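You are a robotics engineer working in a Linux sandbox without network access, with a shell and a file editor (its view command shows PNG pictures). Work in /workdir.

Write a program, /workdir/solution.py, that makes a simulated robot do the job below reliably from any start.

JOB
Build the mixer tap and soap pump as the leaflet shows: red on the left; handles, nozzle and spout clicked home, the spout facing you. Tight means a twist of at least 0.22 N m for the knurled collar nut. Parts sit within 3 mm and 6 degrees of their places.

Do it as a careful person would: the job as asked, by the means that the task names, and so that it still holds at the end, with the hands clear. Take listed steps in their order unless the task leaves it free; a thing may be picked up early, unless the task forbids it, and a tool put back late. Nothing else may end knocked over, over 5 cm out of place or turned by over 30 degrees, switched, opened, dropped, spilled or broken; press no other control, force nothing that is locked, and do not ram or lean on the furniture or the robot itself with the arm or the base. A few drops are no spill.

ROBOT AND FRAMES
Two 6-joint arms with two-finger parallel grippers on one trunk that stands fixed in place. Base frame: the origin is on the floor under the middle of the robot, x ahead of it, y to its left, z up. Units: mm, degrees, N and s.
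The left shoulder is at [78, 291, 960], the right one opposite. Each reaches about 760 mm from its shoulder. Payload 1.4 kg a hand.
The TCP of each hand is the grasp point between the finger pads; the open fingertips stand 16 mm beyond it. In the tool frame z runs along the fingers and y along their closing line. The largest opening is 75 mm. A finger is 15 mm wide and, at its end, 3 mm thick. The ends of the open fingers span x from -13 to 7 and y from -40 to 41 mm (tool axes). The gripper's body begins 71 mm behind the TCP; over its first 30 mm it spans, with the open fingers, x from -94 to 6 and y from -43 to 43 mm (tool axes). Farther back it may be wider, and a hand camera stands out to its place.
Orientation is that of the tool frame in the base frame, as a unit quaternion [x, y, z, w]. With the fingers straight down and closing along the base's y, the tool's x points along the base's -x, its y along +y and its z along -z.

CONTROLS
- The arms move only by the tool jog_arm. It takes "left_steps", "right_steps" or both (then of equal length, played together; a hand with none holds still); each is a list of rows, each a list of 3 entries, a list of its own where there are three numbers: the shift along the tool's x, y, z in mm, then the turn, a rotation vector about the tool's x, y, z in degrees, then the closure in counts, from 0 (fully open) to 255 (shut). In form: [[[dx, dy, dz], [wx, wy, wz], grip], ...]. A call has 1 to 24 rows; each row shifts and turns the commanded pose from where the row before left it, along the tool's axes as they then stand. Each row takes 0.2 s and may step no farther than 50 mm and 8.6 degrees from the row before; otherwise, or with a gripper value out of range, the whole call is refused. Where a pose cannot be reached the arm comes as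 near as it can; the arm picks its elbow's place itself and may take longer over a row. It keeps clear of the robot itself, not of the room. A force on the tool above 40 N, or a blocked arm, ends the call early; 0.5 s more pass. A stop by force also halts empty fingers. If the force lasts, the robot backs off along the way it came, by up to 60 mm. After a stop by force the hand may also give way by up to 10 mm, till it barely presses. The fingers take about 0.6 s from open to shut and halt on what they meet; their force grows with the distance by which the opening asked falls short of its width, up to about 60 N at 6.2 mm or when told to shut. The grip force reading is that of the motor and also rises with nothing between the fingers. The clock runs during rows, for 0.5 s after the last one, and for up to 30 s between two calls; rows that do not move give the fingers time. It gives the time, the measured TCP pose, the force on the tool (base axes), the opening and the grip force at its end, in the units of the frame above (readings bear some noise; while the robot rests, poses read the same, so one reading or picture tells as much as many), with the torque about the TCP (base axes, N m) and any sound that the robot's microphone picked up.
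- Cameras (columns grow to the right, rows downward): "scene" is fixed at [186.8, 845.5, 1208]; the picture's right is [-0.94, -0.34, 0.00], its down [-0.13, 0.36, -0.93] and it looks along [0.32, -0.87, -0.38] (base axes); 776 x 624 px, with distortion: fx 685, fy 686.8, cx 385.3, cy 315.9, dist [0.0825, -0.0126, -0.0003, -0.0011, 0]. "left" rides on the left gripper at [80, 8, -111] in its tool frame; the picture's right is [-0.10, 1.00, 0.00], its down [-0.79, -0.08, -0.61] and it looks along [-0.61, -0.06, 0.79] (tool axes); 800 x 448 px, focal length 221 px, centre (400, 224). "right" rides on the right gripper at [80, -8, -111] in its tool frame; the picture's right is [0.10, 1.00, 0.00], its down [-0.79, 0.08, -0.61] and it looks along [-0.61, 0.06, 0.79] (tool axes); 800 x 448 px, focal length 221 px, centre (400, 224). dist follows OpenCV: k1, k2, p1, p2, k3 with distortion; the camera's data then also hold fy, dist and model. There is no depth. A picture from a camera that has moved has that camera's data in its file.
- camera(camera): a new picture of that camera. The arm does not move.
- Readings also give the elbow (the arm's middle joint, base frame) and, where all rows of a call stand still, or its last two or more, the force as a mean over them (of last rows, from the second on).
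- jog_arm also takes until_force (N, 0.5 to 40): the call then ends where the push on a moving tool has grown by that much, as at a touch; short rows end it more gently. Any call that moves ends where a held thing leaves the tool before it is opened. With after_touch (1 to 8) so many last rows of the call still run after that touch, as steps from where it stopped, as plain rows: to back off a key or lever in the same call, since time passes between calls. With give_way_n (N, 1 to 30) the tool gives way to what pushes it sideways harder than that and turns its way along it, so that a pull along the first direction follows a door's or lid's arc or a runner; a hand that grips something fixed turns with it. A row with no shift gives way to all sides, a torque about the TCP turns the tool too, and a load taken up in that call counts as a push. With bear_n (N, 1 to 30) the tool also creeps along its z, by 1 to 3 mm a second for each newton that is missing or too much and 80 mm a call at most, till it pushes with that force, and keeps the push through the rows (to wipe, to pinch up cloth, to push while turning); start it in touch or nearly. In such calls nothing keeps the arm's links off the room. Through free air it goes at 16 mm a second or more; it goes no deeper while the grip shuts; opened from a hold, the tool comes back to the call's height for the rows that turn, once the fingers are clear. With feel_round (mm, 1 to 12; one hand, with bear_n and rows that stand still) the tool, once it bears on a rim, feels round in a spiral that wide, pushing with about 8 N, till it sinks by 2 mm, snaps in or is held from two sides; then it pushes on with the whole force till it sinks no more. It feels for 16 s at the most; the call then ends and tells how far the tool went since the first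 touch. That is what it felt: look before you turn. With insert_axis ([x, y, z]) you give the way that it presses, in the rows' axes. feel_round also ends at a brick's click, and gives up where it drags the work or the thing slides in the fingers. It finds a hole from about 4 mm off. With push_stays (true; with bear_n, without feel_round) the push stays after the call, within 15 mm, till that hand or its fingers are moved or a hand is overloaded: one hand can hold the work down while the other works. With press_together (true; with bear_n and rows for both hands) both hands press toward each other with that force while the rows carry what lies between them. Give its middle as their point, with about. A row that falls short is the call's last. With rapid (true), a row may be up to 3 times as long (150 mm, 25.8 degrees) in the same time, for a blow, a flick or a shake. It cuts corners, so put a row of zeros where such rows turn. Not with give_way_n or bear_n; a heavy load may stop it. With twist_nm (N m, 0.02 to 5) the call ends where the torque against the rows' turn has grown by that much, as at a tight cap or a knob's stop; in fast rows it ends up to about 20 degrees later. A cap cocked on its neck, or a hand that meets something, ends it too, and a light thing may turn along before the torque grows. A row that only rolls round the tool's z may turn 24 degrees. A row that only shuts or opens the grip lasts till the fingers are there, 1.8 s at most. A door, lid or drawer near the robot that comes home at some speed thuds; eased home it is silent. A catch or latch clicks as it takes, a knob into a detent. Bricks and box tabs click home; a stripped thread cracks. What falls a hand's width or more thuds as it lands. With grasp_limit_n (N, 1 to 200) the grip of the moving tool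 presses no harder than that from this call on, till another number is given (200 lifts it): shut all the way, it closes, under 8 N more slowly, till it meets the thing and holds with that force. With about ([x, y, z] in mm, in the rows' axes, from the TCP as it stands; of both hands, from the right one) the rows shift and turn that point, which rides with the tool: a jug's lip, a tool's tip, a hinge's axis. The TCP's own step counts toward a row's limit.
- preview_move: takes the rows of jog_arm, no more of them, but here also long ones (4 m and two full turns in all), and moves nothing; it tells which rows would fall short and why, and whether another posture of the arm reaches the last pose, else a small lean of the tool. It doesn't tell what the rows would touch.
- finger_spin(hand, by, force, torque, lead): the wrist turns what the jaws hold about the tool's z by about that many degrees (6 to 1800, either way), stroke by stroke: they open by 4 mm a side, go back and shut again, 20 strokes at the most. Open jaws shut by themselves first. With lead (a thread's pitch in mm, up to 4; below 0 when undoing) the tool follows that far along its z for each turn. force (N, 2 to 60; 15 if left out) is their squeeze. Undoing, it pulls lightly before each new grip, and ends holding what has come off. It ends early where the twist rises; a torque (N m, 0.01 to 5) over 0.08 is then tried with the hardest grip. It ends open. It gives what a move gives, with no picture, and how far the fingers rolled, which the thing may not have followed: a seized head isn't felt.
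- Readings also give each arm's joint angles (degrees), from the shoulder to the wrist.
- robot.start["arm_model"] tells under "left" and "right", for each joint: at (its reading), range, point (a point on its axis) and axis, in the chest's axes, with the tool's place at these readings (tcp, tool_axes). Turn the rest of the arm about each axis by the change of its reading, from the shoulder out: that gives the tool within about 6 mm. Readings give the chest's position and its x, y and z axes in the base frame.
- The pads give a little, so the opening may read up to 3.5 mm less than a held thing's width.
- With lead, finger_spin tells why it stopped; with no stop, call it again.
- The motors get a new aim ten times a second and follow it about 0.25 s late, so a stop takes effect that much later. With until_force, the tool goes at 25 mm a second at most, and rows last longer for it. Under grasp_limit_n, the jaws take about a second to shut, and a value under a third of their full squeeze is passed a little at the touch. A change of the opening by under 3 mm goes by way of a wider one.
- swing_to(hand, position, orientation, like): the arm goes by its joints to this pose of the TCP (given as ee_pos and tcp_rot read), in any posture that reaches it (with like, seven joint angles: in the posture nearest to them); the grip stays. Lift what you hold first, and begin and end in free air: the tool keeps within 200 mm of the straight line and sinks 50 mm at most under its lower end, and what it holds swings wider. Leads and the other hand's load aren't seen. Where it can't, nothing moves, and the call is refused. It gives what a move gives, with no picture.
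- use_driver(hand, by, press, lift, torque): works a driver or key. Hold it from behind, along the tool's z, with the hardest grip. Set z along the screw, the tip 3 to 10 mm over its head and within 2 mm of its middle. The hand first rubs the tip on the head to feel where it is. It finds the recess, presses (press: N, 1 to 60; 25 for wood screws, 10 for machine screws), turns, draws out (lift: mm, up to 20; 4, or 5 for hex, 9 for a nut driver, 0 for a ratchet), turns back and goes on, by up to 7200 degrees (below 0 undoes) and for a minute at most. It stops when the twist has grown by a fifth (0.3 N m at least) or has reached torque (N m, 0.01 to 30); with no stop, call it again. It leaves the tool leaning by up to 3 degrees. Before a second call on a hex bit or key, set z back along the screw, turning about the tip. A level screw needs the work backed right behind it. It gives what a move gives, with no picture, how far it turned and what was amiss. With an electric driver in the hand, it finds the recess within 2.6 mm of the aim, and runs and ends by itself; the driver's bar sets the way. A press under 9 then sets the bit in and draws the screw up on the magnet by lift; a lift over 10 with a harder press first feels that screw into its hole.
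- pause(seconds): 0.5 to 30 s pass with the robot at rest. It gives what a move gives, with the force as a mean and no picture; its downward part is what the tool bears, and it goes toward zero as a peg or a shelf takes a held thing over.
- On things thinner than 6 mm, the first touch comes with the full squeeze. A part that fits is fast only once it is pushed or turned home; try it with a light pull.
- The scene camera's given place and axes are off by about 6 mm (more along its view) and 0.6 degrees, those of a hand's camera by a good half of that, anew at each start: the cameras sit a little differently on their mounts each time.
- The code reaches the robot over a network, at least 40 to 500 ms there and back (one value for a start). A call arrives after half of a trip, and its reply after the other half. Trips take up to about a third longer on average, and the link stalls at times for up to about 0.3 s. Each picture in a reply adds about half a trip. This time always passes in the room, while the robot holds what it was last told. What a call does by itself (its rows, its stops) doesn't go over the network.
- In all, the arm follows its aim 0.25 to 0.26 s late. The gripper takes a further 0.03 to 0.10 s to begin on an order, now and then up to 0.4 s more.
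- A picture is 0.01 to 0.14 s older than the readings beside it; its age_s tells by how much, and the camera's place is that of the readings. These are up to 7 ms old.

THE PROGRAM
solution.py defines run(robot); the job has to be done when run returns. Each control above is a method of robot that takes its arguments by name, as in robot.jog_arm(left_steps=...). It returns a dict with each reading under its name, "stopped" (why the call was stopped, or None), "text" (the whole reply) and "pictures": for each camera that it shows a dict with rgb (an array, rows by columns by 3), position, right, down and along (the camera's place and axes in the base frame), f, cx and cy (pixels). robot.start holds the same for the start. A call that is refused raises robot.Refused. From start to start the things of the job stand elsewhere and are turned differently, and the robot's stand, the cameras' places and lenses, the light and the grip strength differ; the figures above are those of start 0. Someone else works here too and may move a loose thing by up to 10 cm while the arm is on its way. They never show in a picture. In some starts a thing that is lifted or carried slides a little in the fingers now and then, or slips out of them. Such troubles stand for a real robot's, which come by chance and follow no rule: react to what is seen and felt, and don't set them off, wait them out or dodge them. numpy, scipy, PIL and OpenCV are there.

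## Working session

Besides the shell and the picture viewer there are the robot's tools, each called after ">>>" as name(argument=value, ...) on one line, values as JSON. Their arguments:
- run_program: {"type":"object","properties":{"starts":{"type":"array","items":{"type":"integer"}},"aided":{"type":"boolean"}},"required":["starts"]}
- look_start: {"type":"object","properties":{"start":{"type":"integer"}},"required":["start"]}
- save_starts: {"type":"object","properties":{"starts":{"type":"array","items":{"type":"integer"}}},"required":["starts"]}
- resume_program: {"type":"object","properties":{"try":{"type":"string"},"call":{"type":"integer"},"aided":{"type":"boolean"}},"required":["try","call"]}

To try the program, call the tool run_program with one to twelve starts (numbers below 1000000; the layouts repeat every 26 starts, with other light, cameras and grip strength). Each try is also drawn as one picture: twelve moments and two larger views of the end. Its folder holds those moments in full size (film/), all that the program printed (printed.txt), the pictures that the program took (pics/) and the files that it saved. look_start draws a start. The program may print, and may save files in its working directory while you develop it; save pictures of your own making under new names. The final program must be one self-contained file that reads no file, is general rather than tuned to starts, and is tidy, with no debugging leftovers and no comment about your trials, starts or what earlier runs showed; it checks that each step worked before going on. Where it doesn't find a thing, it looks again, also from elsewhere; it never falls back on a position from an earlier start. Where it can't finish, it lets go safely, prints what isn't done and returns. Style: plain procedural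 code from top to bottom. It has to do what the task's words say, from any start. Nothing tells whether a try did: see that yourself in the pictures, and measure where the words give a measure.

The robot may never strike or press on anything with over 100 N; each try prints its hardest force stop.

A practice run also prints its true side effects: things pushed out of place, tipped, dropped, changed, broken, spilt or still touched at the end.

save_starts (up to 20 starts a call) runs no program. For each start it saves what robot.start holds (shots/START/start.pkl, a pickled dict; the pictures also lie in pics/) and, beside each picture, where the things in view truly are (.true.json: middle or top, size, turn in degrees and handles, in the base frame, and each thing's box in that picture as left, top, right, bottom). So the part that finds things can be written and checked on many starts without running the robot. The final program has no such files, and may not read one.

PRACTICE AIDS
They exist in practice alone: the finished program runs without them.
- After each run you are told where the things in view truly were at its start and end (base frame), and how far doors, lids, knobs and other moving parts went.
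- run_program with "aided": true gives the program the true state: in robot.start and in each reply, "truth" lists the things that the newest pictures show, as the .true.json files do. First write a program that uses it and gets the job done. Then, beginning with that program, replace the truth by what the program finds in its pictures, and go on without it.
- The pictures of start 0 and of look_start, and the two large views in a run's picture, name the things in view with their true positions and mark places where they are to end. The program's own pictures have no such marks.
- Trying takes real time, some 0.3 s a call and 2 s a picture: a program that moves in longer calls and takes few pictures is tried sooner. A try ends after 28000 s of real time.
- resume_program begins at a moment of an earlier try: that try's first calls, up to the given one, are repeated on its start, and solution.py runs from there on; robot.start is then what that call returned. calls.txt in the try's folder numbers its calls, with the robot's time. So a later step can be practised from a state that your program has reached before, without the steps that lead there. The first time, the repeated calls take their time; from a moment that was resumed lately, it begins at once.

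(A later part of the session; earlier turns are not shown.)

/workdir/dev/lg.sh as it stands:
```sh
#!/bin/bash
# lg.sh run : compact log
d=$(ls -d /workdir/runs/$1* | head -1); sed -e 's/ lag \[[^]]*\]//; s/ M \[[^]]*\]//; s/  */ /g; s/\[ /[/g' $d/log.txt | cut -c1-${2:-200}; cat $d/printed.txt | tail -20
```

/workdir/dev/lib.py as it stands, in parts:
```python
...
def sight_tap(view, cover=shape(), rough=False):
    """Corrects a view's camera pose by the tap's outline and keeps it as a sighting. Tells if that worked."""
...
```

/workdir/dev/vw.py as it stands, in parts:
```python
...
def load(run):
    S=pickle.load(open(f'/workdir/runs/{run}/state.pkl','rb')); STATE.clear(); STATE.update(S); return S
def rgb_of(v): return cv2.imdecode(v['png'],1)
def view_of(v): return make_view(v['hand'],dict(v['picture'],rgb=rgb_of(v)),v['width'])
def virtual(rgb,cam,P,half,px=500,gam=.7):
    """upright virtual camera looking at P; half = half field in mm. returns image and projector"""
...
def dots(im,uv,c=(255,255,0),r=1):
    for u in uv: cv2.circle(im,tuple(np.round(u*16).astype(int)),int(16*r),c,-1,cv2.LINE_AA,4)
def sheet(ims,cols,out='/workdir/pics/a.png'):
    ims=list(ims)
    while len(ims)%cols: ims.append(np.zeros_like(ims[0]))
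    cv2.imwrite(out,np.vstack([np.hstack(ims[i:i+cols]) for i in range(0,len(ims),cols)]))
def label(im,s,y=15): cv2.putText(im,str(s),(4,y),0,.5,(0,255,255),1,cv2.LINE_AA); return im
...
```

```bash
cd /workdir/dev; ./lg.sh 020 230 | grep -vE "travel|tap (left|right)|watch" | awk '/STEP ring/{p=1} {if(!p && /twist|TRUTH/){n++; if(n>20||n<5)print} else if(!p && /^ [0-9]+ /){m++; if (m>62) print} else if (!p) print}' | cut -c1-200
```

```text
STEP nut
PLAN nut left True [0. 75. 55.] -5.0 -30.000000000000007 29.999999999999993
 locate [0.59 1.72 0. ] -0.0 0.88
 locate [-0.24 -0.5 0.54] -0.0 0.89
 held [-0.36 0.21 0. -1.8 -0.1 1.73] [0.58 0.7 ] at [-3.04 77.85 96.86] [0.78 -0.09]
 miss [0.31 -0.73 -0.01 4.05 -0.95 5.86]
 miss [0.11 -0.22 0.09 0.05 0.8 -1. ]
 miss [0.16 0.27 0.11 -0.02 0.34 0.77]
 TRUTH knurled collar nut [0. 74. 98.] tilt 1 yaw -119.0 [91. 106.]
MARK nut 168
 BASE 57.4
 TRUTH knurled collar nut [0. 75. 65.] tilt 0 yaw -120.0 [58. 72.]
 twist 15 0.05
 TRUTH knurled collar nut [0. 75. 64.] tilt 0 yaw 66.0 [57. 71.]
 twist 15 -0.01
 TRUTH knurled collar nut [0. 75. 60.] tilt 0 yaw 80.0 [53. 67.]
 twist 15 0.03
 TRUTH knurled collar nut [0. 75. 59.] tilt 0 yaw -40.0 [52. 66.]
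 twist 15 0.01
 TRUTH knurled collar nut [0. 75. 59.] tilt 0 yaw -134.0 [52. 66.]
 twist 15 0.02
 TRUTH knurled collar nut [0. 75. 59.] tilt 0 yaw -134.0 [52. 66.]
 twist 15 0.06
 TRUTH knurled collar nut [0. 75. 59.] tilt 0 yaw -135.0 [52. 66.]
 twist 15 0.12
 TRUTH knurled collar nut [0. 75. 59.] tilt 0 yaw -136.0 [52. 66.]
 twist 15 0.06
 TRUTH knurled collar nut [0. 75. 59.] tilt 0 yaw -137.0 [52. 66.]
 twist 15 0.05
 TRUTH knurled collar nut [0. 75. 59.] tilt 0 yaw -138.0 [52. 66.]
 217 l 555.0 [-2.3 84.7 75.2] h-85 t29.3 F [-1.58, 0.34, 0.0] w 41.5 15.0 {'grasp_limit_n': 15} 
 twist 15 0.05
 TRUTH knurled collar nut [0. 75. 59.] tilt 0 yaw -138.0 [52. 66.]
 218 l 559.5 [-7.7 74.3 75.7] h35 t30.3 F [-2.2, 1.3, -1.1] w 55.5 0.1 
 219 l 565.4 [-2. 85.2 75.7] h-84 t29.6 F [0.96, -0.55, 0.6] w 41.3 15.9 {'grasp_limit_n': 15} 
 twist 15 0.08
 TRUTH knurled collar nut [0. 75. 59.] tilt 0 yaw -138.0 [52. 66.]
 220 l 569.7 [-7.4 74.6 75.6] h35 t30.3 F [-1.5, 1.7, -0.9] w 55.4 0.1 
 221 l 575.6 [-4.2 98.2 74.4] h-84 t26.2 F [-1.95, 5.78, 1.48] w 32.6 11.3 {'grasp_limit_n': 15} 
 twist 15 -0.07
 TRUTH knurled collar nut [0. 75. 59.] tilt 0 yaw -139.0 [52. 66.]
 222 l 579.9 [-7.8 73.4 75.8] h34 t30.1 F [-2.1, 1.4, -0.7] w 54.9 0.0 
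 223 l 585.8 [-4.8 95.3 73.9] h-84 t26.9 F [1.0, 3.24, 2.57] w 37.0 12.0 {'grasp_limit_n': 15} 
 twist 15 0.06
 TRUTH knurled collar nut [0. 75. 59.] tilt 0 yaw -139.0 [52. 66.]
 224 l 590.3 [-8.1 73.6 76.3] h34 t30.0 F [1.9, -0.9, -0.1] w 55.0 0.1 
 225 l 596.1 [-3. 88.6 76.4] h-85 t28.9 F [-1.47, 1.89, 0.46] w 40.8 12.5 {'grasp_limit_n': 15} 
 twist 15 0.03
 TRUTH knurled collar nut [0. 75. 59.] tilt 0 yaw -139.0 [52. 66.]
 226 l 600.5 [-8.1 74.4 76.1] h35 t30.2 F [-1.8, 0.8, -0.5] w 55.0 0.0 
 227 l 606.2 [-3.3 89.8 75.9] h-85 t28.7 F [-0.97, 2.18, 0.89] w 40.7 9.7 {'grasp_limit_n': 15} 
 twist 15 0.09
 TRUTH knurled collar nut [0. 75. 59.] tilt 0 yaw -140.0 [52. 66.]
 228 l 610.6 [-7.3 74.4 77.1] h34 t30.3 F [-2.4, 1.3, -0.7] w 55.7 0.0 
 229 l 616.4 [-3.3 89.5 76. ] h-84 t28.5 F [-1.26, 2.28, 0.83] w 40.4 9.9 {'grasp_limit_n': 15} 
 twist 15 0.04
 TRUTH knurled collar nut [0. 75. 59.] tilt 0 yaw -141.0 [52. 66.]
 230 l 620.9 [-8. 73.7 76.8] h35 t30.1 F [-2.8, 1.8, -0.1] w 55.5 0.1 
 231 l 627.2 [-5.7 103.1 73.3] h-84 t25.4 F [-0.48, 5.27, 2.61] w 22.9 3.3 {'grasp_limit_n': 15} 
 twist 15 -0.01
 TRUTH knurled collar nut [0. 75. 59.] tilt 0 yaw -141.0 [52. 66.]
 232 l 631.5 [-8.6 74.8 77.6] h34 t30.1 F [-1.9, 1.7, 0.3] w 55.2 0.0 
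 233 l 638.7 [-5.7 107.8 72.4] h-84 t23.9 F [-1.01, 6.09, 2.08] w 11.9 0.1 {'grasp_limit_n': 15} stopped in row 20 (left hand): the held thing left the tool; the commanded pose is now the measured one
 twist 15 0.05
 TRUTH knurled collar nut [0. 75. 59.] tilt 0 yaw -141.0 [52. 66.]
 234 l 643.2 [-5.4 67.3 74.9] h34 t29.1 F [-2.5, 2.3, -0.4] w 54.7 0.1 
 235 l 649.7 [-0.8 78.7 73.9] h-85 t30.7 F [-2.57, 0.33, 0.04] w 41.8 15.7 {'grasp_limit_n': 15} 
 twist 15 0.09
 TRUTH knurled collar nut [0. 75. 59.] tilt 0 yaw -141.0 [52. 66.]
 236 l 654.1 [-5.6 67.1 74.5] h34 t28.9 F [-2.2, 1.4, -0.5] w 54.6 0.0 
 237 l 660.1 [-0.7 78.2 74.4] h-85 t31.1 F [-2.37, 0.22, 0.02] w 41.7 15.2 {'grasp_limit_n': 15} 
 twist 15 0.05
 TRUTH knurled collar nut [0. 75. 59.] tilt 0 yaw -141.0 [52. 66.]
 238 l 664.4 [-6.7 67.4 74.9] h34 t29.3 F [-1.8, 1.4, -1.2] w 54.6 0.0 
 239 l 670.2 [-0.8 78.5 74.1] h-85 t30.6 F [-2.53, -0.15, 0.19] w 41.7 16.2 {'grasp_limit_n': 15} 
 twist 15 0.14
 TRUTH knurled collar nut [0. 75. 59.] tilt 0 yaw -142.0 [52. 66.]
 240 l 674.5 [-4.8 68.2 75.5] h34 t29.3 F [-2.2, 2.5, 0.5] w 54.5 0.1 
 241 l 679.7 [-14.1 106.5 67.5] h-72 t23.1 F [-2.5, 2.7, 0.8] w 17.3 0.1 {'grasp_limit_n': 15} stopped in row 18 (left hand): the held thing left the tool; the commanded pose is now the measured one s
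 twist 15 0.07
 TRUTH knurled collar nut [0. 75. 59.] tilt 0 yaw -142.0 [52. 66.]
 242 l 681.5 [-10.8 102.5 69.5] h-72 t24.3 F [-0.02, 0.33, 0.01] w 54.6 0.0 
 243 l 683.8 [-11.3 103.4 114.2] h-72 t24.4 F [-1.55, 0.19, -0.24] w 54.6 0.2 
 TRUTH knurled collar nut [0. 75. 59.] tilt 0 yaw -142.0 [52. 66.]
MARK job_a 244
```

```bash
cd /workdir/dev; ./lg.sh 020 230 | grep -vE "travel|watch" | awk '/STEP ring/{p=1} p' | grep -E "STEP|PLAN|locate|held|miss|TRUTH|BASE|FAIL|reach|stopp|left the|click|thud|sound" | cut -c1-170
```

```text
STEP ring
PLAN ring right True [0. 0. 65.2] -7.0 40.0 29.999999999999993
 locate [1.26 -2.47 0. ] 0.0 0.67
 locate [-0.09 -0.62 0.08] 0.0 0.55
 held [-0.53 0.26 0. -2.32 0.19 1.38] [0.46 0.34] at [-4.26 -1.01 81.55] [0.09 1.41]
 miss [0.39 -1.36 0.28 2.4 -3.66 6.35]
 miss [0.23 -0.07 -0.17 0.29 0.78 0.04]
 miss [-0.21 -0.06 0.18 0.39 -0.17 0.34]
 TRUTH spout trim ring [0. 0. 82.] tilt 0 yaw -19.0 [76. 89.]
 BASE 60.7
 TRUTH spout trim ring [2. 1. 69.] tilt 0 yaw -19.0 [62. 75.]
 TRUTH spout trim ring [2. 1. 68.] tilt 0 yaw -19.0 [62. 75.]
STEP shroud2
PLAN shroud2 left True [0. 75. 53.] -18.0 -30.000000000000007 29.999999999999993
 locate [0.07 1.5 -0. ] 0.0 0.48
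 locate [-0.55 -0.82 0.74] 0.0 0.54
 held [-0.23 -0.27 -0. -0.32 -0.32 0.86] [0.48 0.56] at [-3.53 75.63 96.51] [-0.01 1.08]
 miss [1.02 -0.36 0.12 3.1 -1.8 5.51]
 miss [0.23 -0.01 0. 0.4 1. 0.73]
 miss [-0.33 0.08 -0.02 -0.2 -0.16 0.92]
 TRUTH valve shroud [1. 75. 105.] tilt 1 yaw -70.0 [92. 118.]
 BASE 49.1
 TRUTH valve shroud [1. 74. 63.] tilt 1 yaw -71.0 [50. 76.]
 TRUTH valve shroud [1. 74. 62.] tilt 0 yaw -71.0 [50. 75.]
STEP pump
PLAN pump right True [0. -170. -28.2] 0.0 19.999999999999986 34.999999999999986
 locate [0.01 -2.21 0. ] 360.0 0.66
 locate [-0.01 -0.5 0.02] -360.0 0.51
 held [-0.22 0.15 -0. -0.43 -0.24 0.78] [0.31 0.31] at [-2.06 -168.66 34.3 ] [-0.14 0.25]
 miss [0.29 0.05 -0.01 1.48 -1.96 8.9 ]
 miss [0.07 0.22 0.09 -0.17 -0.31 -1.24]
 TRUTH soap pump flange [0. -169. 0.] tilt 0 yaw -83.0 [-22. 22.]
 TRUTH soap pump [0. -169. 64.] tilt 0 yaw -70.0 [25. 104.]
 BASE -32.0
 TRUTH soap pump flange [1. -169. 0.] tilt 0 yaw -83.0 [-22. 22.]
 TRUTH soap pump [1. -169. 10.] tilt 0 yaw -70.0 [-30. 49.]
 TRUTH soap pump flange [1. -169. 0.] tilt 0 yaw -83.0 [-22. 22.]
 TRUTH soap pump [1. -169. 10.] tilt 0 yaw -70.0 [-30. 49.]
STEP nozzle
PLAN nozzle right False [-156. -25. -65.] -23.000000000000014 49.99999999999997 30.000000000000004
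 locate [2.84 -4.22 -0. ] -0.2 0.58
 locate [-0.65 -0.87 0.77] 1.0 0.57
 359 r 922.4 [4. -460.5 -6.2] h-22 t29.7 F [0.0, 0.3, -0.9] w 0.1 39.7 stopped in row 4 (right hand): the held thing left the tool; the commanded pose is now the measured
FAILED the nozzle was dropped
STEP red handle
PLAN red handle left True [0. 75. 78.] 13.000000000000014 -1.4210854715202004e-14 34.999999999999986
 locate [4.95 2.86 0. ] -0.4 0.5
 locate [-0.4 -0.41 1.01] -1.3 0.45
FAILED the right camera lost sight of the tap
```

```bash
cd /workdir/dev; sed -e 's/  */ /g; s/\[ /[/g' ../runs/020_start1/log.txt | awk '/STEP nozzle/{p=1} p' | cut -c1-210 | head -50;  sed -e 's/  */ /g; s/\[ /[/g' ../runs/020_start1/log.txt | grep -E "^ (20[1-9]|21[0-3]) " | cut -c1-150; grep -E "^ *tap" ../runs/020_start1/log.txt | awk '{printf "%s:%s ", substr($2,1,1), $NF}'
```

```text
STEP nozzle
PLAN nozzle right False [-156. -25. -65.] -23.000000000000014 49.99999999999997 30.000000000000004
 travel [-285.73 367.34 214.15] height 140 19.1 [25.8 260.4]
 349 l 900.5 [-285.7 367.8 213.2] h19 t14.6 lag [0. 0.4 0.9] F [1.4, 0.0, 0.1] M [0.0, 0.04, 0.02] w 0.3 41.7 
 travel [42.82 -473.3 34.66] height 220 9.1 [12.7 41.4]
 350 r 906.4 [41.2 -471.1 37.7] h-23 t30.2 lag [0.2 1.5 -3.9] F [-0.06, -0.26, 0.55] M [-0.04, 0.03, -0.02] w 43.5 0.0 
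 locate [2.84 -4.22 -0. ] -0.2 0.58
 352 r 908.8 [1.3 -457.5 13.5] h-23 t30.0 lag [2.6 1. -2.8] F [1.0, -1.2, -0.3] M [0.02, -0.03, -0.01] w 43.5 0.0 
 353 r 911.2 [2.2 -456.7 -10.5] h-23 t30.3 lag [1.5 2.3 -3.4] F [-0.02, 0.17, 0.07] M [0.0, -0.01, 0.03] w 43.5 0.1 
 locate [-0.65 -0.87 0.77] 1.0 0.57
 355 r 914.1 [3.3 -460.9 -40.3] h-22 t29.6 lag [2.1 2.1 -2.8] F [-0.55, 0.6, 0.39] M [0.01, 0.04, 0.0] w 43.5 0.0 
 356 r 917.4 [3.7 -460.7 -40.5] h-22 t29.7 lag [2. 2.5 -2.5] F [-0.3, 0.18, 0.46] M [-0.03, -0.02, 0.02] w 24.8 6.2 {'grasp_limit_n': 7} 
 357 r 918.7 [3.7 -461. -40.5] h-22 t29.9 lag [2. 2.2 -2.5] F [-0.6, 0.18, 1.29] M [-0.02, 0.0, 0.03] w 24.1 23.5 {'grasp_limit_n': 25} 
 358 r 920.0 [3.7 -460.8 -40.7] h-22 t29.9 lag [2.2 2.4 -2.4] F [-0.47, 0.17, 0.58] M [-0.01, 0.06, 0.01] w 23.8 51.1 {'grasp_limit_n': 200} 
 359 r 922.4 [4. -460.5 -6.2] h-22 t29.7 lag [2.3 2.8 -1.8] F [0.0, 0.3, -0.9] M [-0.01, -0.02, 0.03] w 0.1 39.7 stopped in row 4 (right hand): the held thing left the tool; the commanded pose is now the measur
FAILED the nozzle was dropped
 360 l 924.4 [-285.9 367.9 213.1] h19 t14.5 lag [0.2 0.5 1. ] F [0.01, 0.09, -0.18] M [0.07, 0.02, -0.01] w 74.9 0.0 
 361 l 926.0 [-285.5 367.8 252.3] h19 t14.7 lag [0.1 0.4 1.9] F [-0.5, -0.7, -1.0] M [-0.02, -0.01, -0.02] w 74.9 0.1 
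 362 r 927.9 [3.7 -460.6 -6.4] h-22 t29.6 lag [0.3 -0.2 0. ] F [0.22, 0.22, -0.09] M [0.0, 0.03, -0.05] w 75.3 0.1 
 363 r 929.4 [2.4 -460.9 32.6] h-22 t29.6 lag [1.7 -1.1 0.3] F [-0.3, -0.7, -0.9] M [-0.02, -0.02, -0.01] w 75.3 0.0 
STEP red handle
PLAN red handle left True [0. 75. 78.] 13.000000000000014 -1.4210854715202004e-14 34.999999999999986
 travel [-298.34 -414.21 194.64] height -100 11.3 [27.8 234. ]
 364 r 932.6 [-299.4 -415. 196.1] h-18 t15.1 lag [0.2 -1.3 -1.7] F [1.0, 0.1, -0.4] M [-0.02, 0.01, -0.05] w 75.3 0.0 
 travel [135.57 260.29 38.35] height -100 11.6 [298.6 28.1]
 365 l 937.2 [135.9 259.9 36.7] h13 t34.6 lag [0.8 -0.4 1.4] F [-2.49, 0.38, -0.13] M [0.02, -0.04, -0.01] w 74.9 0.0 
 locate [4.95 2.86 0. ] -0.4 0.5
 367 l 939.2 [139.4 262. 14.7] h13 t34.3 lag [2.1 -0.8 0.5] F [-0.6, 0.5, 0.8] M [-0.01, 0.02, 0.01] w 74.9 0.0 
 368 l 941.7 [140. 264. -9.2] h13 t34.4 lag [0.6 0.9 0.3] F [0.02, 0.11, 0.32] M [-0.01, 0.01, -0.01] w 74.9 0.1 
 locate [-0.4 -0.41 1.01] -1.3 0.45
 370 l 944.6 [137.5 263.3 -39.1] h11 t35.2 lag [4.5 1.8 1.7] F [2.76, -0.33, -0.76] M [0.0, 0.04, 0.0] w 74.9 0.0 
 371 l 946.0 [141.7 262.7 -32.6] h11 t35.3 lag [1.6 1.1 0.1] F [-2.86, 0.2, 0.27] M [0.01, -0.02, 0.0] w 74.9 0.1 
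 372 l 948.4 [140.8 262.6 -34.1] h11 t34.9 lag [3.2 1.3 0.8] F [-1.52, 0.0, -0.25] M [0.02, -0.01, -0.02] w 65.6 6.6 {'grasp_limit_n': 7} 
 373 l 949.8 [140.3 262.7 -34.3] h11 t34.8 lag [3.7 1.5 0.7] F [-0.16, -0.1, -0.74] M [-0.03, -0.01, -0.03] w 65.4 23.9 {'grasp_limit_n': 25} 
 374 l 951.1 [140.5 262.3 -34.7] h11 t34.7 lag [3.8 1.1 1.1] F [-2.43, 0.26, -0.56] M [0.01, -0.02, -0.01] w 65.2 51.7 {'grasp_limit_n': 200} 
 375 l 952.8 [140.6 261.7 -0. ] h11 t34.7 lag [4. 0.5 1.4] F [-1.3, -0.5, -1.5] M [-0.01, -0.03, 0.01] w 65.2 51.4 
 travel [-7.33 74.95 137.27] height 100 0.7 [21.4 20.8]
 376 l 956.2 [-8.1 76.4 136.8] h-0 t34.6 lag [0.8 1.4 -0. ] F [1.9, -1.2, -0.5] M [0.0, 0.0, 0.02] w 65.2 52.0 
 watch 1.96 [-8.4 -110.27 161.26]
 travel [98.18 -16.14 152.05] height -100 9.3 [242.5 25.8]
 377 r 961.4 [98.2 -17.4 153.5] h39 t50.3 lag [-0.8 -1. -1.6] F [-1.98, -0.94, -0.41] M [0.01, -0.03, 0.0] w 0.0 40.8 
 378 l 963.7 [-8.7 76.2 127.2] h-0 t34.5 lag [1.1 1.3 -0.7] F [-0.3, 0.18, -0.93] M [0.01, 0.03, -0.02] w 65.2 51.9 
 tap left [-0.14 -0.17 -0.14 1.09 -1.76 0.41] 0.47
 tap right [1.45 0.03 0.51 -3.13 2.93 -1.14] 0.26
FAILED the right camera lost sight of the tap
 381 l 967.0 [-7.2 75.8 127.6] h-0 t35.0 lag [-0.3 0.8 -0.2] F [-0.08, 0.03, -0.34] M [-0.05, 0.01, 0.0] w 74.9 0.0 
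 382 l 968.5 [-7.7 75.2 167.4] h-0 t35.0 lag [0.2 0.3 -0.3] F [0.4, 1.0, -1.0] M [-0.04, -0.03, 0.01] w 74.9 0.0 
 383 r 970.4 [97.8 -17.6 152.4] h39 t50.0 lag [0.4 -1. -1.2] F [-0.9, -0.33, -0.27] M [0.0, -0.01, -0.01] w 74.6 0.1 
 384 r 972.0 [96.6 -16.9 191.8] h39 t50.1 lag [1.1 0.4 -1.2] F [-3.1, -1.8, -0.3] M [0.02, -0.02, -0.04] w 74.6 0.0 
 travel [-285.73 367.34 214.15] height 220 3.0 [-1.5 260.4]
 201 l 472.7 [-1.5 83.1 76.3] h-85 t29.8 lag [1.3 -0.8 -0.9] F [0.66, -0.3, 0.28] M [0.07, -0.01, -0.01] w 40.4 14.8 {'grasp_limit_n': 15} 
 202 l 477.0 [-6. 71.5 76.8] h35 t30.2 lag [-0.3 0.6 -1.2] F [-1.9, 1.8, -1.1] M [-0.02, -0.02, -0.03] w 55.7 0.1 
 203 l 482.9 [-1.3 83.6 76.4] h-85 t29.5 lag [1.4 -0.5 -1.7] F [-2.01, -0.55, 0.04] M [0.03, -0.01, 0.01] w 40.1 14.3 {'grasp_limit_n': 15} 
 204 l 487.2 [-6.9 72.5 77.3] h34 t30.2 lag [-0.7 1.9 -2.1] F [0.4, 0.1, -0.7] M [-0.04, -0.02, -0.04] w 55.6 0.1 
 205 l 493.2 [-2.2 84.5 76.6] h-85 t29.3 lag [2. -1.4 -2.8] F [-1.71, 0.52, 0.27] M [0.04, 0.08, -0.01] w 40.7 11.4 {'grasp_limit_n': 15} 
 206 l 497.4 [-7.1 73.6 77.3] h34 t30.2 lag [-1.4 2.9 -2.3] F [-1.3, 1.6, 0.0] M [-0.06, 0.02, -0.01] w 54.9 0.0 
 207 l 503.4 [-1.9 84.1 76.6] h-85 t29.4 lag [1.3 -1.1 -3. ] F [-2.52, 0.62, -0.04] M [0.03, -0.07, 0.0] w 40.8 13.5 {'grasp_limit_n': 15} 
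 208 l 507.8 [-6.7 72.7 77. ] h34 t30.1 lag [-1.3 1.9 -2.6] F [-2.1, 1.0, -0.3] M [-0.02, -0.01, -0.03] w 54.8 0.0 
 209 l 514.1 [-3.4 90.1 76.4] h-84 t28.1 lag [6.5 -1.9 -6.2] F [-0.52, 2.63, 0.97] M [-0.03, 0.04, 0.06] w 40.4 14.8 {'grasp_limit_n': 15} 
 210 l 518.4 [-7.3 73.4 76.3] h34 t30.1 lag [-1.1 2.8 -2.5] F [-1.7, 1.0, 1.0] M [0.01, -0.01, 0.03] w 55.2 0.1 
 211 l 524.4 [-3.4 90.5 75.5] h-84 t27.8 lag [7.1 -1.9 -6.1] F [-2.16, 3.66, 1.8] M [0.02, 0.01, 0.1] w 39.8 14.2 {'grasp_limit_n': 15} 
 212 l 528.7 [-6.8 72.8 75.9] h34 t30.2 lag [-1.2 2. -2.5] F [-2.0, 1.9, 0.1] M [-0.05, 0.0, -0.01] w 55.1 0.1 
 213 l 534.7 [-3.4 89.6 76. ] h-84 t28.3 lag [5.8 -2. -6.5] F [-1.63, 2.9, 1.51] M [0.0, 0.01, 0.05] w 40.2 11.5 {'grasp_limit_n': 15} 
l:0.52 r:0.54 l:0.53 l:0.53 r:0.6 l:0.54 r:0.61 r:0.62 l:0.54 r:0.58 l:0.5 l:0.51 r:0.5 l:0.48 r:0.48 l:0.47 r:0.26 r:0.5 r:0.54 r:0.43 r:0.53 
```

```bash
cd /workdir/dev; cat > v5.py <<'E'
from vw import *
import sys
# v5.py run:call ...  full pictures with the assembly outline
ims=[]
for a in sys.argv[1:]:
    run,cs=a.split(':'); S=load(run)
    for v in S['views']:
        if str(v['call']) in cs.split(','):
            im=(255*(rgb_of(v)/255.)**.75).astype(np.uint8)[...,::-1].copy()
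            ims.append(label(im,f"{run} {v['call']} {v['hand']}"))
sheet(ims,min(2,len(ims)))
E
python3 - <<'E'
import sys; sys.path.insert(0,'/workdir/dev')
from vw import *
S=load('020_start1'); print([(v['call'],v['hand'][0],v['tag']) for v in S['views']][-22:])
E
python3 v5.py 020_start1:351,366,369,379,380,387
```

```text
[(290, 'r', 'shroud2'), (292, 'l', 'shroud2'), (294, 'l', 'shroud2'), (309, 'l', 'shroud2'), (310, 'r', 'shroud2'), (313, 'r', 'pump'), (316, 'r', 'pump'), (325, 'r', 'pump'), (326, 'l', 'pump'), (328, 'r', 'pump'), (347, 'r', 'pump'), (348, 'l', 'pump'), (351, 'r', 'nozzle'), (354, 'r', 'nozzle'), (366, 'l', 'red handle'), (369, 'l', 'red handle'), (379, 'l', 'red handle'), (380, 'r', 'red handle'), (387, 'r', 'spout'), (389, 'r', 'spout'), (391, 'r', 'spout'), (393, 'r', 'spout')]
```

View /workdir/pics/a.png

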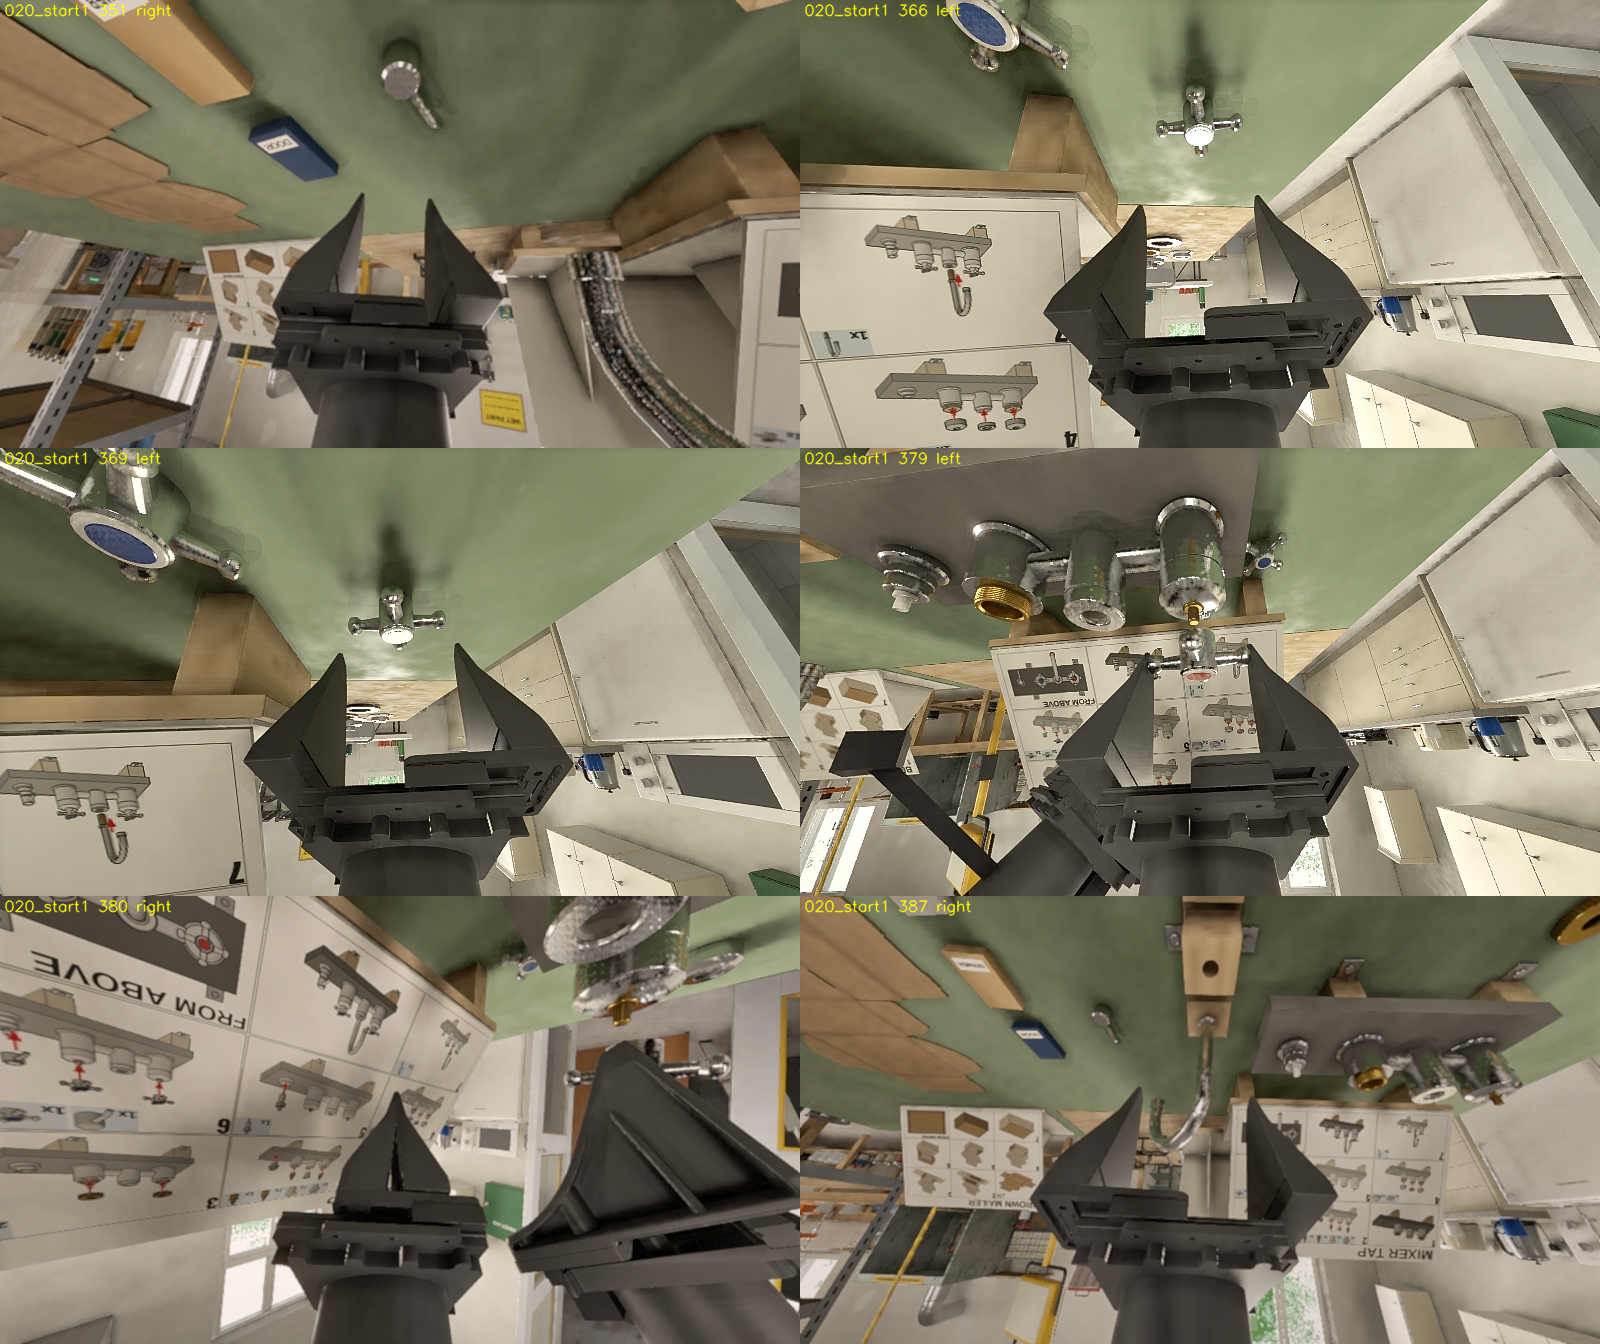

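```bash
cd /workdir/dev; cat > s2.py <<'E'
from vw import *
S=load('020_start1'); ims=[]
for v in S['views'][-4:]:
    w=view_of(v); sight_tap(w)
    im,pr=virtual(rgb_of(v),w['camera'],np.array([0,-315,50.]),130,640)
    dots(im,pr([[-30,-290,z] for z in (-65,-20,0,50,100,150)]),(0,255,255),2)
    ims.append(label(im,v['call']))
sheet(ims,2)
E
python3 s2.py
```

```text
   tap right [-0.36  0.35  0.45 -0.25 -3.13  0.24] 0.5
   tap right [ 0.05  1.16  1.73 -8.3  -2.81  0.47] 0.54
   tap right [-0.26 -0.02  0.19  1.03 -2.94  1.98] 0.43
   tap right [ 0.33  0.58  0.89  0.49 -1.02  1.55] 0.53
```

View /workdir/pics/a.png

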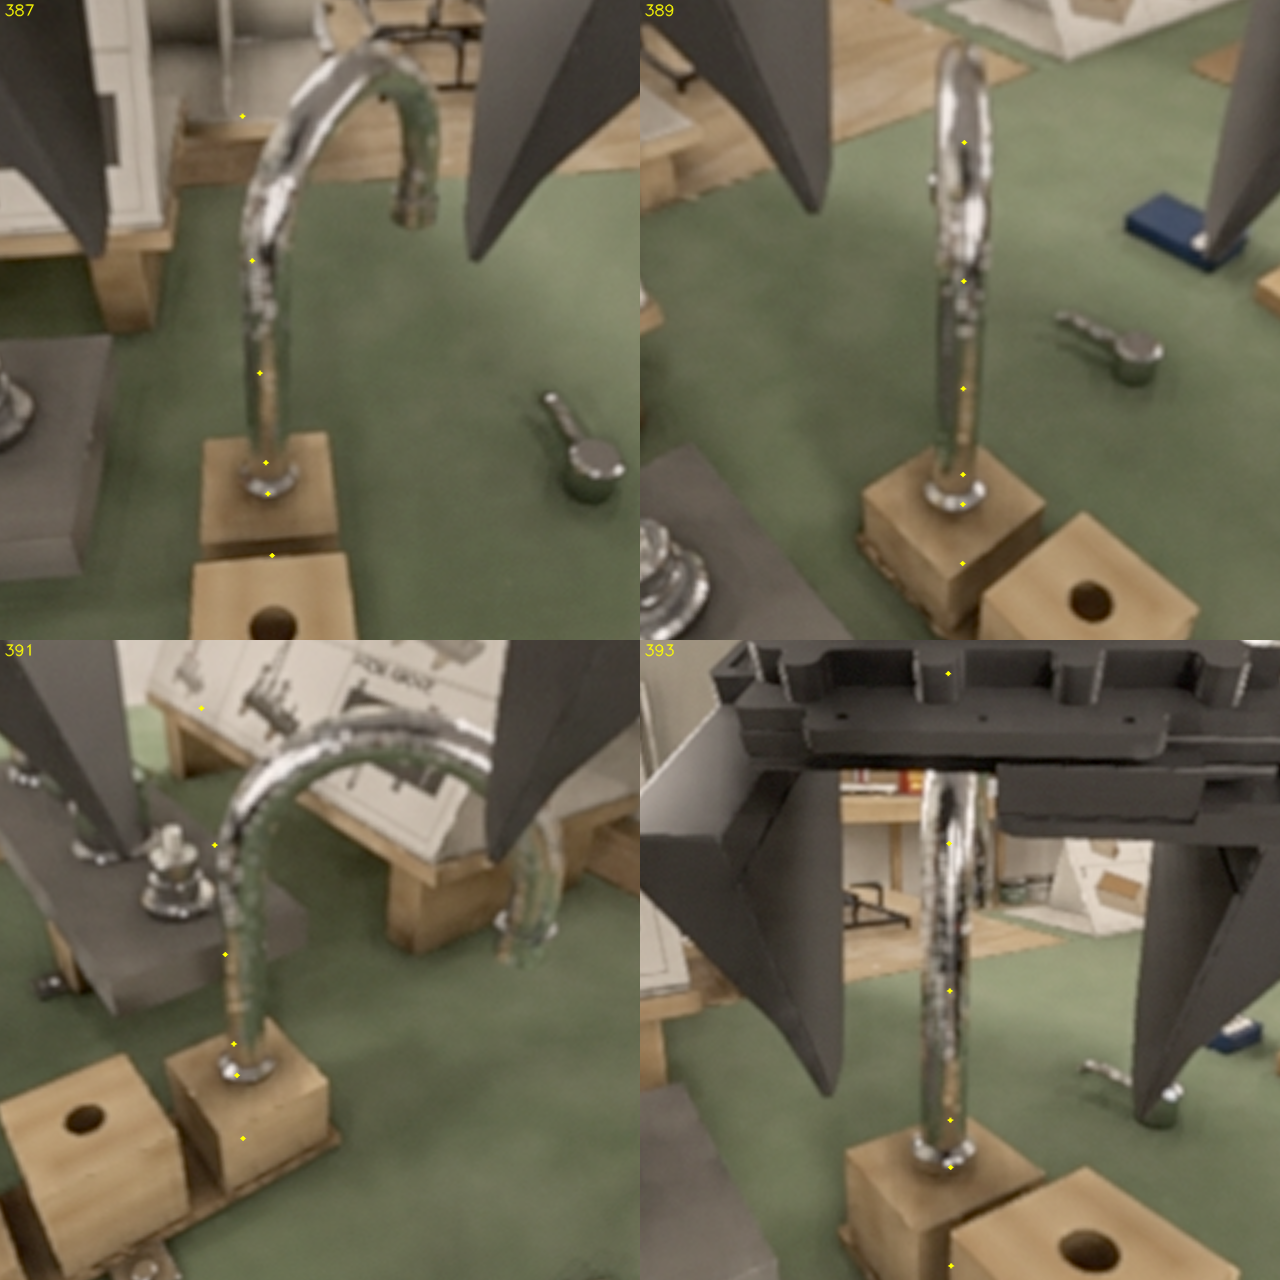

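```bash
cd /workdir/dev; cat dims.py | head -70; python3 - <<'E'
import json,glob
for s in range(26):
    for f in glob.glob(f'/workdir/shots/{s}/pics/*scene.true.json'):
        T=json.load(open(f))['things']
        print(s,[(t['name'].split()[-1][:4],t['centre'],t['yaw'],t['tilt'],t['foot_top_z']) for t in T if t['name'] in('swivel spout','soap pump flange')])
E
```

```text
from vw import *
import sys
def rod(points,radii): return shape([np.r_[a,ra,b,rb] for a,ra,b,rb in zip(points,radii,points[1:],radii[1:])])
def cart(p): return turned([(p['R'],0),(p['R'],p['h1']),(p['r2'],p['h1']),(p['r2'],p['h2']),(p['r3'],p['h2']),(p['r3'],p['H'])],[(p['R'],p['b0']),(p['R'],p['h1']),(p['r2'],p['b1']),(p['r2'],p['b2']),(p['r2'],p['h2']),(p['r3'],p['H']),(p['r2'],p['h1'])])
def nut(p): return turned([(p['R'],0),(p['R'],p['h1']),(p['r2'],p['H'])],[(p['R'],p['b']),(p['R'],p['h1']),(p['r2'],p['H']),(p['ri'],p['H'])])
def shroud(p): return turned([(p['R'],0),(p['R'],p['h1']),(p['r2'],p['h2']),(p['ri'],p['H'])],[(p['R'],0),(p['R'],p['h1']),(p['r2'],p['h2']),(p['ri'],p['H'])])
def ring(p): return turned([(p['R'],0),(p['R'],p['h1']),(p['r2'],p['H'])],[(p['R'],0),(p['R'],p['h1']),(p['r2'],p['H']),(p['ri'],p['H'])])
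def bush(p): return turned([(p['r1'],0),(p['r1'],p['h1']),(p['R'],p['h1']),(p['R'],p['H'])],[(p['r1'],p['b']),(p['R'],p['h1']),(p['R'],p['H']),(p['ri'],p['H'])])
def handle(p):
    hub=turned([(p['R'],0),(p['R'],p['h1']),(p['r2'],p['h2'])],[(p['R'],0),(p['R'],p['h1']),(p['r2'],p['h2']),(p['rb'],p['H'])])
    arm=rod([[x,0,p['za']] for x in(p['R'],p['x1'],p['x2'],p['x3'],p['L'])],[p['ra'],p['ra2'],p['rk'],p['rk'],p['re']])
    return joined(hub,*[placed(arm,pose(axes=turn(Z*a))) for a in(0,90,180,270)])
def nozzle(p):
    return joined(turned([(p['R'],0),(p['R'],p['h1']),(p['r2'],p['H'])],[(p['R'],0),(p['R'],p['h1']),(p['r2'],p['H'])]),rod([[p['R'],0,p['z1']],[p['x2'],0,p['z2']],[p['x3'],0,p['z3']]],[p['ra']]*3))
def flange(p): return turned([(p['R'],p['h0']),(p['R'],p['h1']),(p['r2'],p['h1']),(p['r2'],p['H'])],[(p['R'],p['h0']),(p['R'],p['h1']),(p['r2'],p['h2']),(p['r2'],p['H']),(p['ri'],p['H'])])
def pump(p): return turned([(p['R'],p['h0']),(p['R'],p['h1']),(p['r2'],p['h1']),(p['r2'],p['h2']),(p['r3'],p['h2']),(p['r3'],p['H'])],[(p['R'],p['h0']),(p['R'],p['h1']),(p['r2'],p['h1b']),(p['r2'],p['h2']),(p['r3'],p['H'])])
M={'cartridge':(cart,dict(R=12,H=51,h1=22,r2=7.5,h2=38,r3=4.5,b0=3,b1=29,b2=35)),
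'nut':(nut,dict(R=21,H=14,h1=13,r2=20,ri=8,b=.5)),'shroud':(shroud,dict(R=24.5,H=25,h1=17,r2=17,h2=23,ri=8)),'ring':(ring,dict(R=21,H=13,h1=11,r2=19,ri=10.5)),
'bush':(bush,dict(R=17,H=35,r1=13,h1=26,ri=10.5,b=.5)),'handle':(handle,dict(R=11.5,H=27.5,h1=24,r2=10,h2=27,rb=7.5,za=17,x1=24,x2=27,x3=30,L=33,ra=4.5,ra2=4.3,rk=6,re=3.5)),
'nozzle':(nozzle,dict(R=12.5,H=24,h1=23,r2=11.5,z1=18,x2=48,z2=20,x3=53,z3=14,ra=3.5)),
'flange':(flange,dict(R=20,H=44,h0=22,h1=29,r2=15,h2=31,ri=10)),'soap pump':(pump,dict(R=12.5,H=79,h0=52,h1=62,h1b=63,r2=6.5,h2=67,r3=4.5))}
def collect(runs,name,maxd=190):
    out=[]
    for run in runs:
        S=load(run)
        for k,t in S['truth'].items():
            if not k[0].endswith(name): continue
            c=np.array(t['centre'])-O; yaw=t['yaw']-90; c[2]=t['foot_top_z'][0]-O[2]
            if name=='nozzle': c=c-turn(Z*yaw)@X*21.5
            for v in S['views']:
                d=np.linalg.norm(v['camera'][:3,3]-c-Z*t['size'][2]*.7); uv=project(v['camera'],c+Z*t['size'][2]*.7)
                if d<maxd and 20<uv[1]<215 and 100<uv[0]<700: out.append([view_of(v),pose(c,turn(Z*yaw)),rgb_of(v),d,t['size'][2]])
    return out
def fitdims(name,V,fixed=('R','H')):
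    f,p=M[name]; p=dict(p); p0=dict(p); keys=list(p); sig=np.array([.15 if k in fixed else 1.5 for k in keys])
    for v in V:
        s=np.arange(-7,7.1,.7); F=pose(v[1][:3,3]); mo=motions_in(F,grid([0],[0],[0],s,s,[-2,0,2])); v.append(v[1])
        v[1]=mo[sweep(v[0],placed(f(p),v[1]),mo,1.,1.5).argmax()]@v[1]
    for W in(4,3,3,2.5,2,2,2):
        H=np.diag(.6/sig**2); g=-H@np.array([p[k]-p0[k] for k in keys])
        for v in V:
            view=v[0]; F=pose(v[1][:3,3]); sp=np.array([.5,.5,4 if name in('handle','nozzle') else .01,4,4,2])
            v[1],sc,info=refine([view],f(p),v[1],F,sp,(W,),spacing=1.,expected=v[5])
            s=placed(f(p),v[1]); eye=view['camera'][:3,3]; P,D=outline(s,eye,1.); uv=project(view['camera'],P); n=unit((project(view['camera'],P+.5*D)-uv)[:,::-1]*[-1,1]); ok=~pixel(view['mask'],uv)&~hidden(P,eye,s)
            J=[]
            for k in keys:
                for e in(1e-4,-1e-4):
                    Q,_=outline(placed(f({**p,k:p[k]+e}),v[1]),eye,1.)
                    if len(Q)==len(P): break
                J.append(((project(view['camera'],Q)-uv)*n).sum(1)/e)
            Jp=np.array([((project(view['camera'],apply(F@nudge(d*1e-3)@inv(F),P))-uv)*n).sum(1)/1e-3 for d in np.eye(6)]).T[ok]; J=np.array(J).T[ok]
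            off,w=edges_near(view,uv[ok],n[ok],W); k_=w*np.exp(-.5*(off/max(.7,W/3))**2); k_/=k_.sum(1,keepdims=True)+.15; a=k_.sum(1); r=(k_*off).sum(1)
            A=(Jp*a[:,None]).T@Jp+np.diag(.6/sp**2); B=(J*a[:,None]).T@Jp
            pr=-np.diag(.6/sp**2)@gap(np.eye(4),inv(F)@v[1]@inv(v[5])@F)
            H+=(J*a[:,None]).T@J-B@np.linalg.solve(A,B.T); g+=J.T@r-B@np.linalg.solve(A,Jp.T@r+pr)
        for k,d in zip(keys,np.linalg.solve(H,g)): p[k]+=d
    print(name,len(V),{k:round(float(x),1) for k,x in p.items()})
    V.sort(key=lambda v:v[3]); ims=[]
    print('   match',np.round([match(v[0],placed(f(p),v[1])) for v in V[:8]],2),'off',np.std([v[1][:3,3]-v[5][:3,3] for v in V],0),np.mean([v[1][:3,3]-v[5][:3,3] for v in V],0))
    for v in V[:3:2]:
        im,pr=virtual(v[2],v[0]['camera'],v[1][:3,3]+Z*(v[4]-min(v[4]/2,20)),40 if name in('handle','nozzle') else 32,400); dots(im,pr(edge_samples(v[0],placed(f(p),v[1]),shape(),1.5)[0])); ims.append(im)
    return ims
if __name__=='__main__':
    ims=[]
    for name in M: ims+=fitdims(name,collect(('007_start0','007_start9'),name,230 if name=='nozzle' else 180))
    sheet(ims,5)
0 [('flan', [370.0, -275.0, 760.0], -90.0, 0, [738.0, 782.0]), ('spou', [559.0, -313.0, 842.0], 50.0, 2, [731.0, 952.0])]
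1 [('flan', [370.0, -275.0, 760.0], -90.0, 0, [738.0, 782.0]), ('spou', [559.0, -313.0, 842.0], 50.0, 2, [731.0, 952.0])]
2 [('flan', [370.0, -275.0, 760.0], -90.0, 0, [738.0, 782.0]), ('spou', [559.0, -313.0, 842.0], 50.0, 2, [731.0, 952.0])]
3 [('flan', [370.0, -275.0, 760.0], -90.0, 0, [738.0, 782.0]), ('spou', [559.0, -313.0, 842.0], 50.0, 2, [731.0, 952.0])]
4 [('flan', [370.0, -275.0, 760.0], -90.0, 0, [738.0, 782.0]), ('spou', [559.0, -313.0, 842.0], 50.0, 2, [731.0, 952.0])]
5 [('flan', [370.0, -275.0, 760.0], -90.0, 0, [738.0, 782.0]), ('spou', [559.0, -313.0, 842.0], 50.0, 2, [731.0, 952.0])]
6 [('flan', [370.0, -275.0, 760.0], -90.0, 0, [738.0, 782.0]), ('spou', [559.0, -313.0, 842.0], 50.0, 2, [731.0, 952.0])]
7 [('flan', [370.0, -275.0, 760.0], -90.0, 0, [738.0, 782.0]), ('spou', [559.0, -313.0, 842.0], 50.0, 2, [731.0, 952.0])]
8 [('flan', [370.0, -275.0, 760.0], -90.0, 0, [738.0, 782.0]), ('spou', [559.0, -313.0, 842.0], 50.0, 2, [731.0, 952.0])]
9 [('flan', [370.0, -275.0, 760.0], -90.0, 0, [738.0, 782.0]), ('spou', [559.0, -313.0, 842.0], 50.0, 2, [731.0, 952.0])]
10 [('flan', [370.0, -275.0, 760.0], -90.0, 0, [738.0, 782.0]), ('spou', [559.0, -313.0, 842.0], 50.0, 2, [731.0, 952.0])]
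11 [('flan', [370.0, -375.0, 760.0], -90.0, 0, [738.0, 782.0]), ('spou', [559.0, -413.0, 842.0], 50.0, 2, [731.0, 952.0])]
12 [('flan', [370.0, -375.0, 760.0], -90.0, 0, [738.0, 782.0]), ('spou', [559.0, -413.0, 842.0], 50.0, 2, [731.0, 952.0])]
13 [('flan', [370.0, -275.0, 760.0], -90.0, 0, [738.0, 782.0]), ('spou', [559.0, -313.0, 842.0], 50.0, 2, [731.0, 952.0])]
14 [('flan', [370.0, -275.0, 760.0], -90.0, 0, [738.0, 782.0]), ('spou', [559.0, -313.0, 842.0], 50.0, 2, [731.0, 952.0])]
15 [('flan', [370.0, -275.0, 760.0], -90.0, 0, [738.0, 782.0]), ('spou', [559.0, -313.0, 842.0], 50.0, 2, [731.0, 952.0])]
16 [('flan', [370.0, -275.0, 760.0], -90.0, 0, [738.0, 782.0]), ('spou', [559.0, -313.0, 842.0], 50.0, 2, [731.0, 952.0])]
17 [('flan', [370.0, -275.0, 760.0], -90.0, 0, [738.0, 782.0]), ('spou', [559.0, -313.0, 842.0], 50.0, 2, [731.0, 952.0])]
18 [('flan', [370.0, -275.0, 760.0], -90.0, 0, [738.0, 782.0]), ('spou', [559.0, -313.0, 842.0], 50.0, 2, [731.0, 952.0])]
19 [('flan', [370.0, -275.0, 760.0], -90.0, 0, [738.0, 782.0]), ('spou', [559.0, -313.0, 842.0], 50.0, 2, [731.0, 952.0])]
20 [('flan', [370.0, -275.0, 760.0], -90.0, 0, [738.0, 782.0]), ('spou', [559.0, -313.0, 842.0], 50.0, 2, [731.0, 952.0])]
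21 [('flan', [370.0, -275.0, 760.0], -90.0, 0, [738.0, 782.0]), ('spou', [559.0, -313.0, 842.0], 50.0, 2, [731.0, 952.0])]
22 [('flan', [370.0, -275.0, 760.0], -90.0, 0, [738.0, 782.0]), ('spou', [559.0, -313.0, 842.0], 50.0, 2, [731.0, 952.0])]
23 [('flan', [370.0, -275.0, 760.0], -90.0, 0, [738.0, 782.0]), ('spou', [559.0, -313.0, 842.0], 50.0, 2, [731.0, 952.0])]
24 [('flan', [370.0, -275.0, 760.0], -90.0, 0, [738.0, 782.0]), ('spou', [559.0, -313.0, 842.0], 50.0, 2, [731.0, 952.0])]
25 [('flan', [370.0, -275.0, 760.0], -90.0, 0, [738.0, 782.0]), ('spou', [559.0, -313.0, 842.0], 50.0, 2, [731.0, 952.0])]
```

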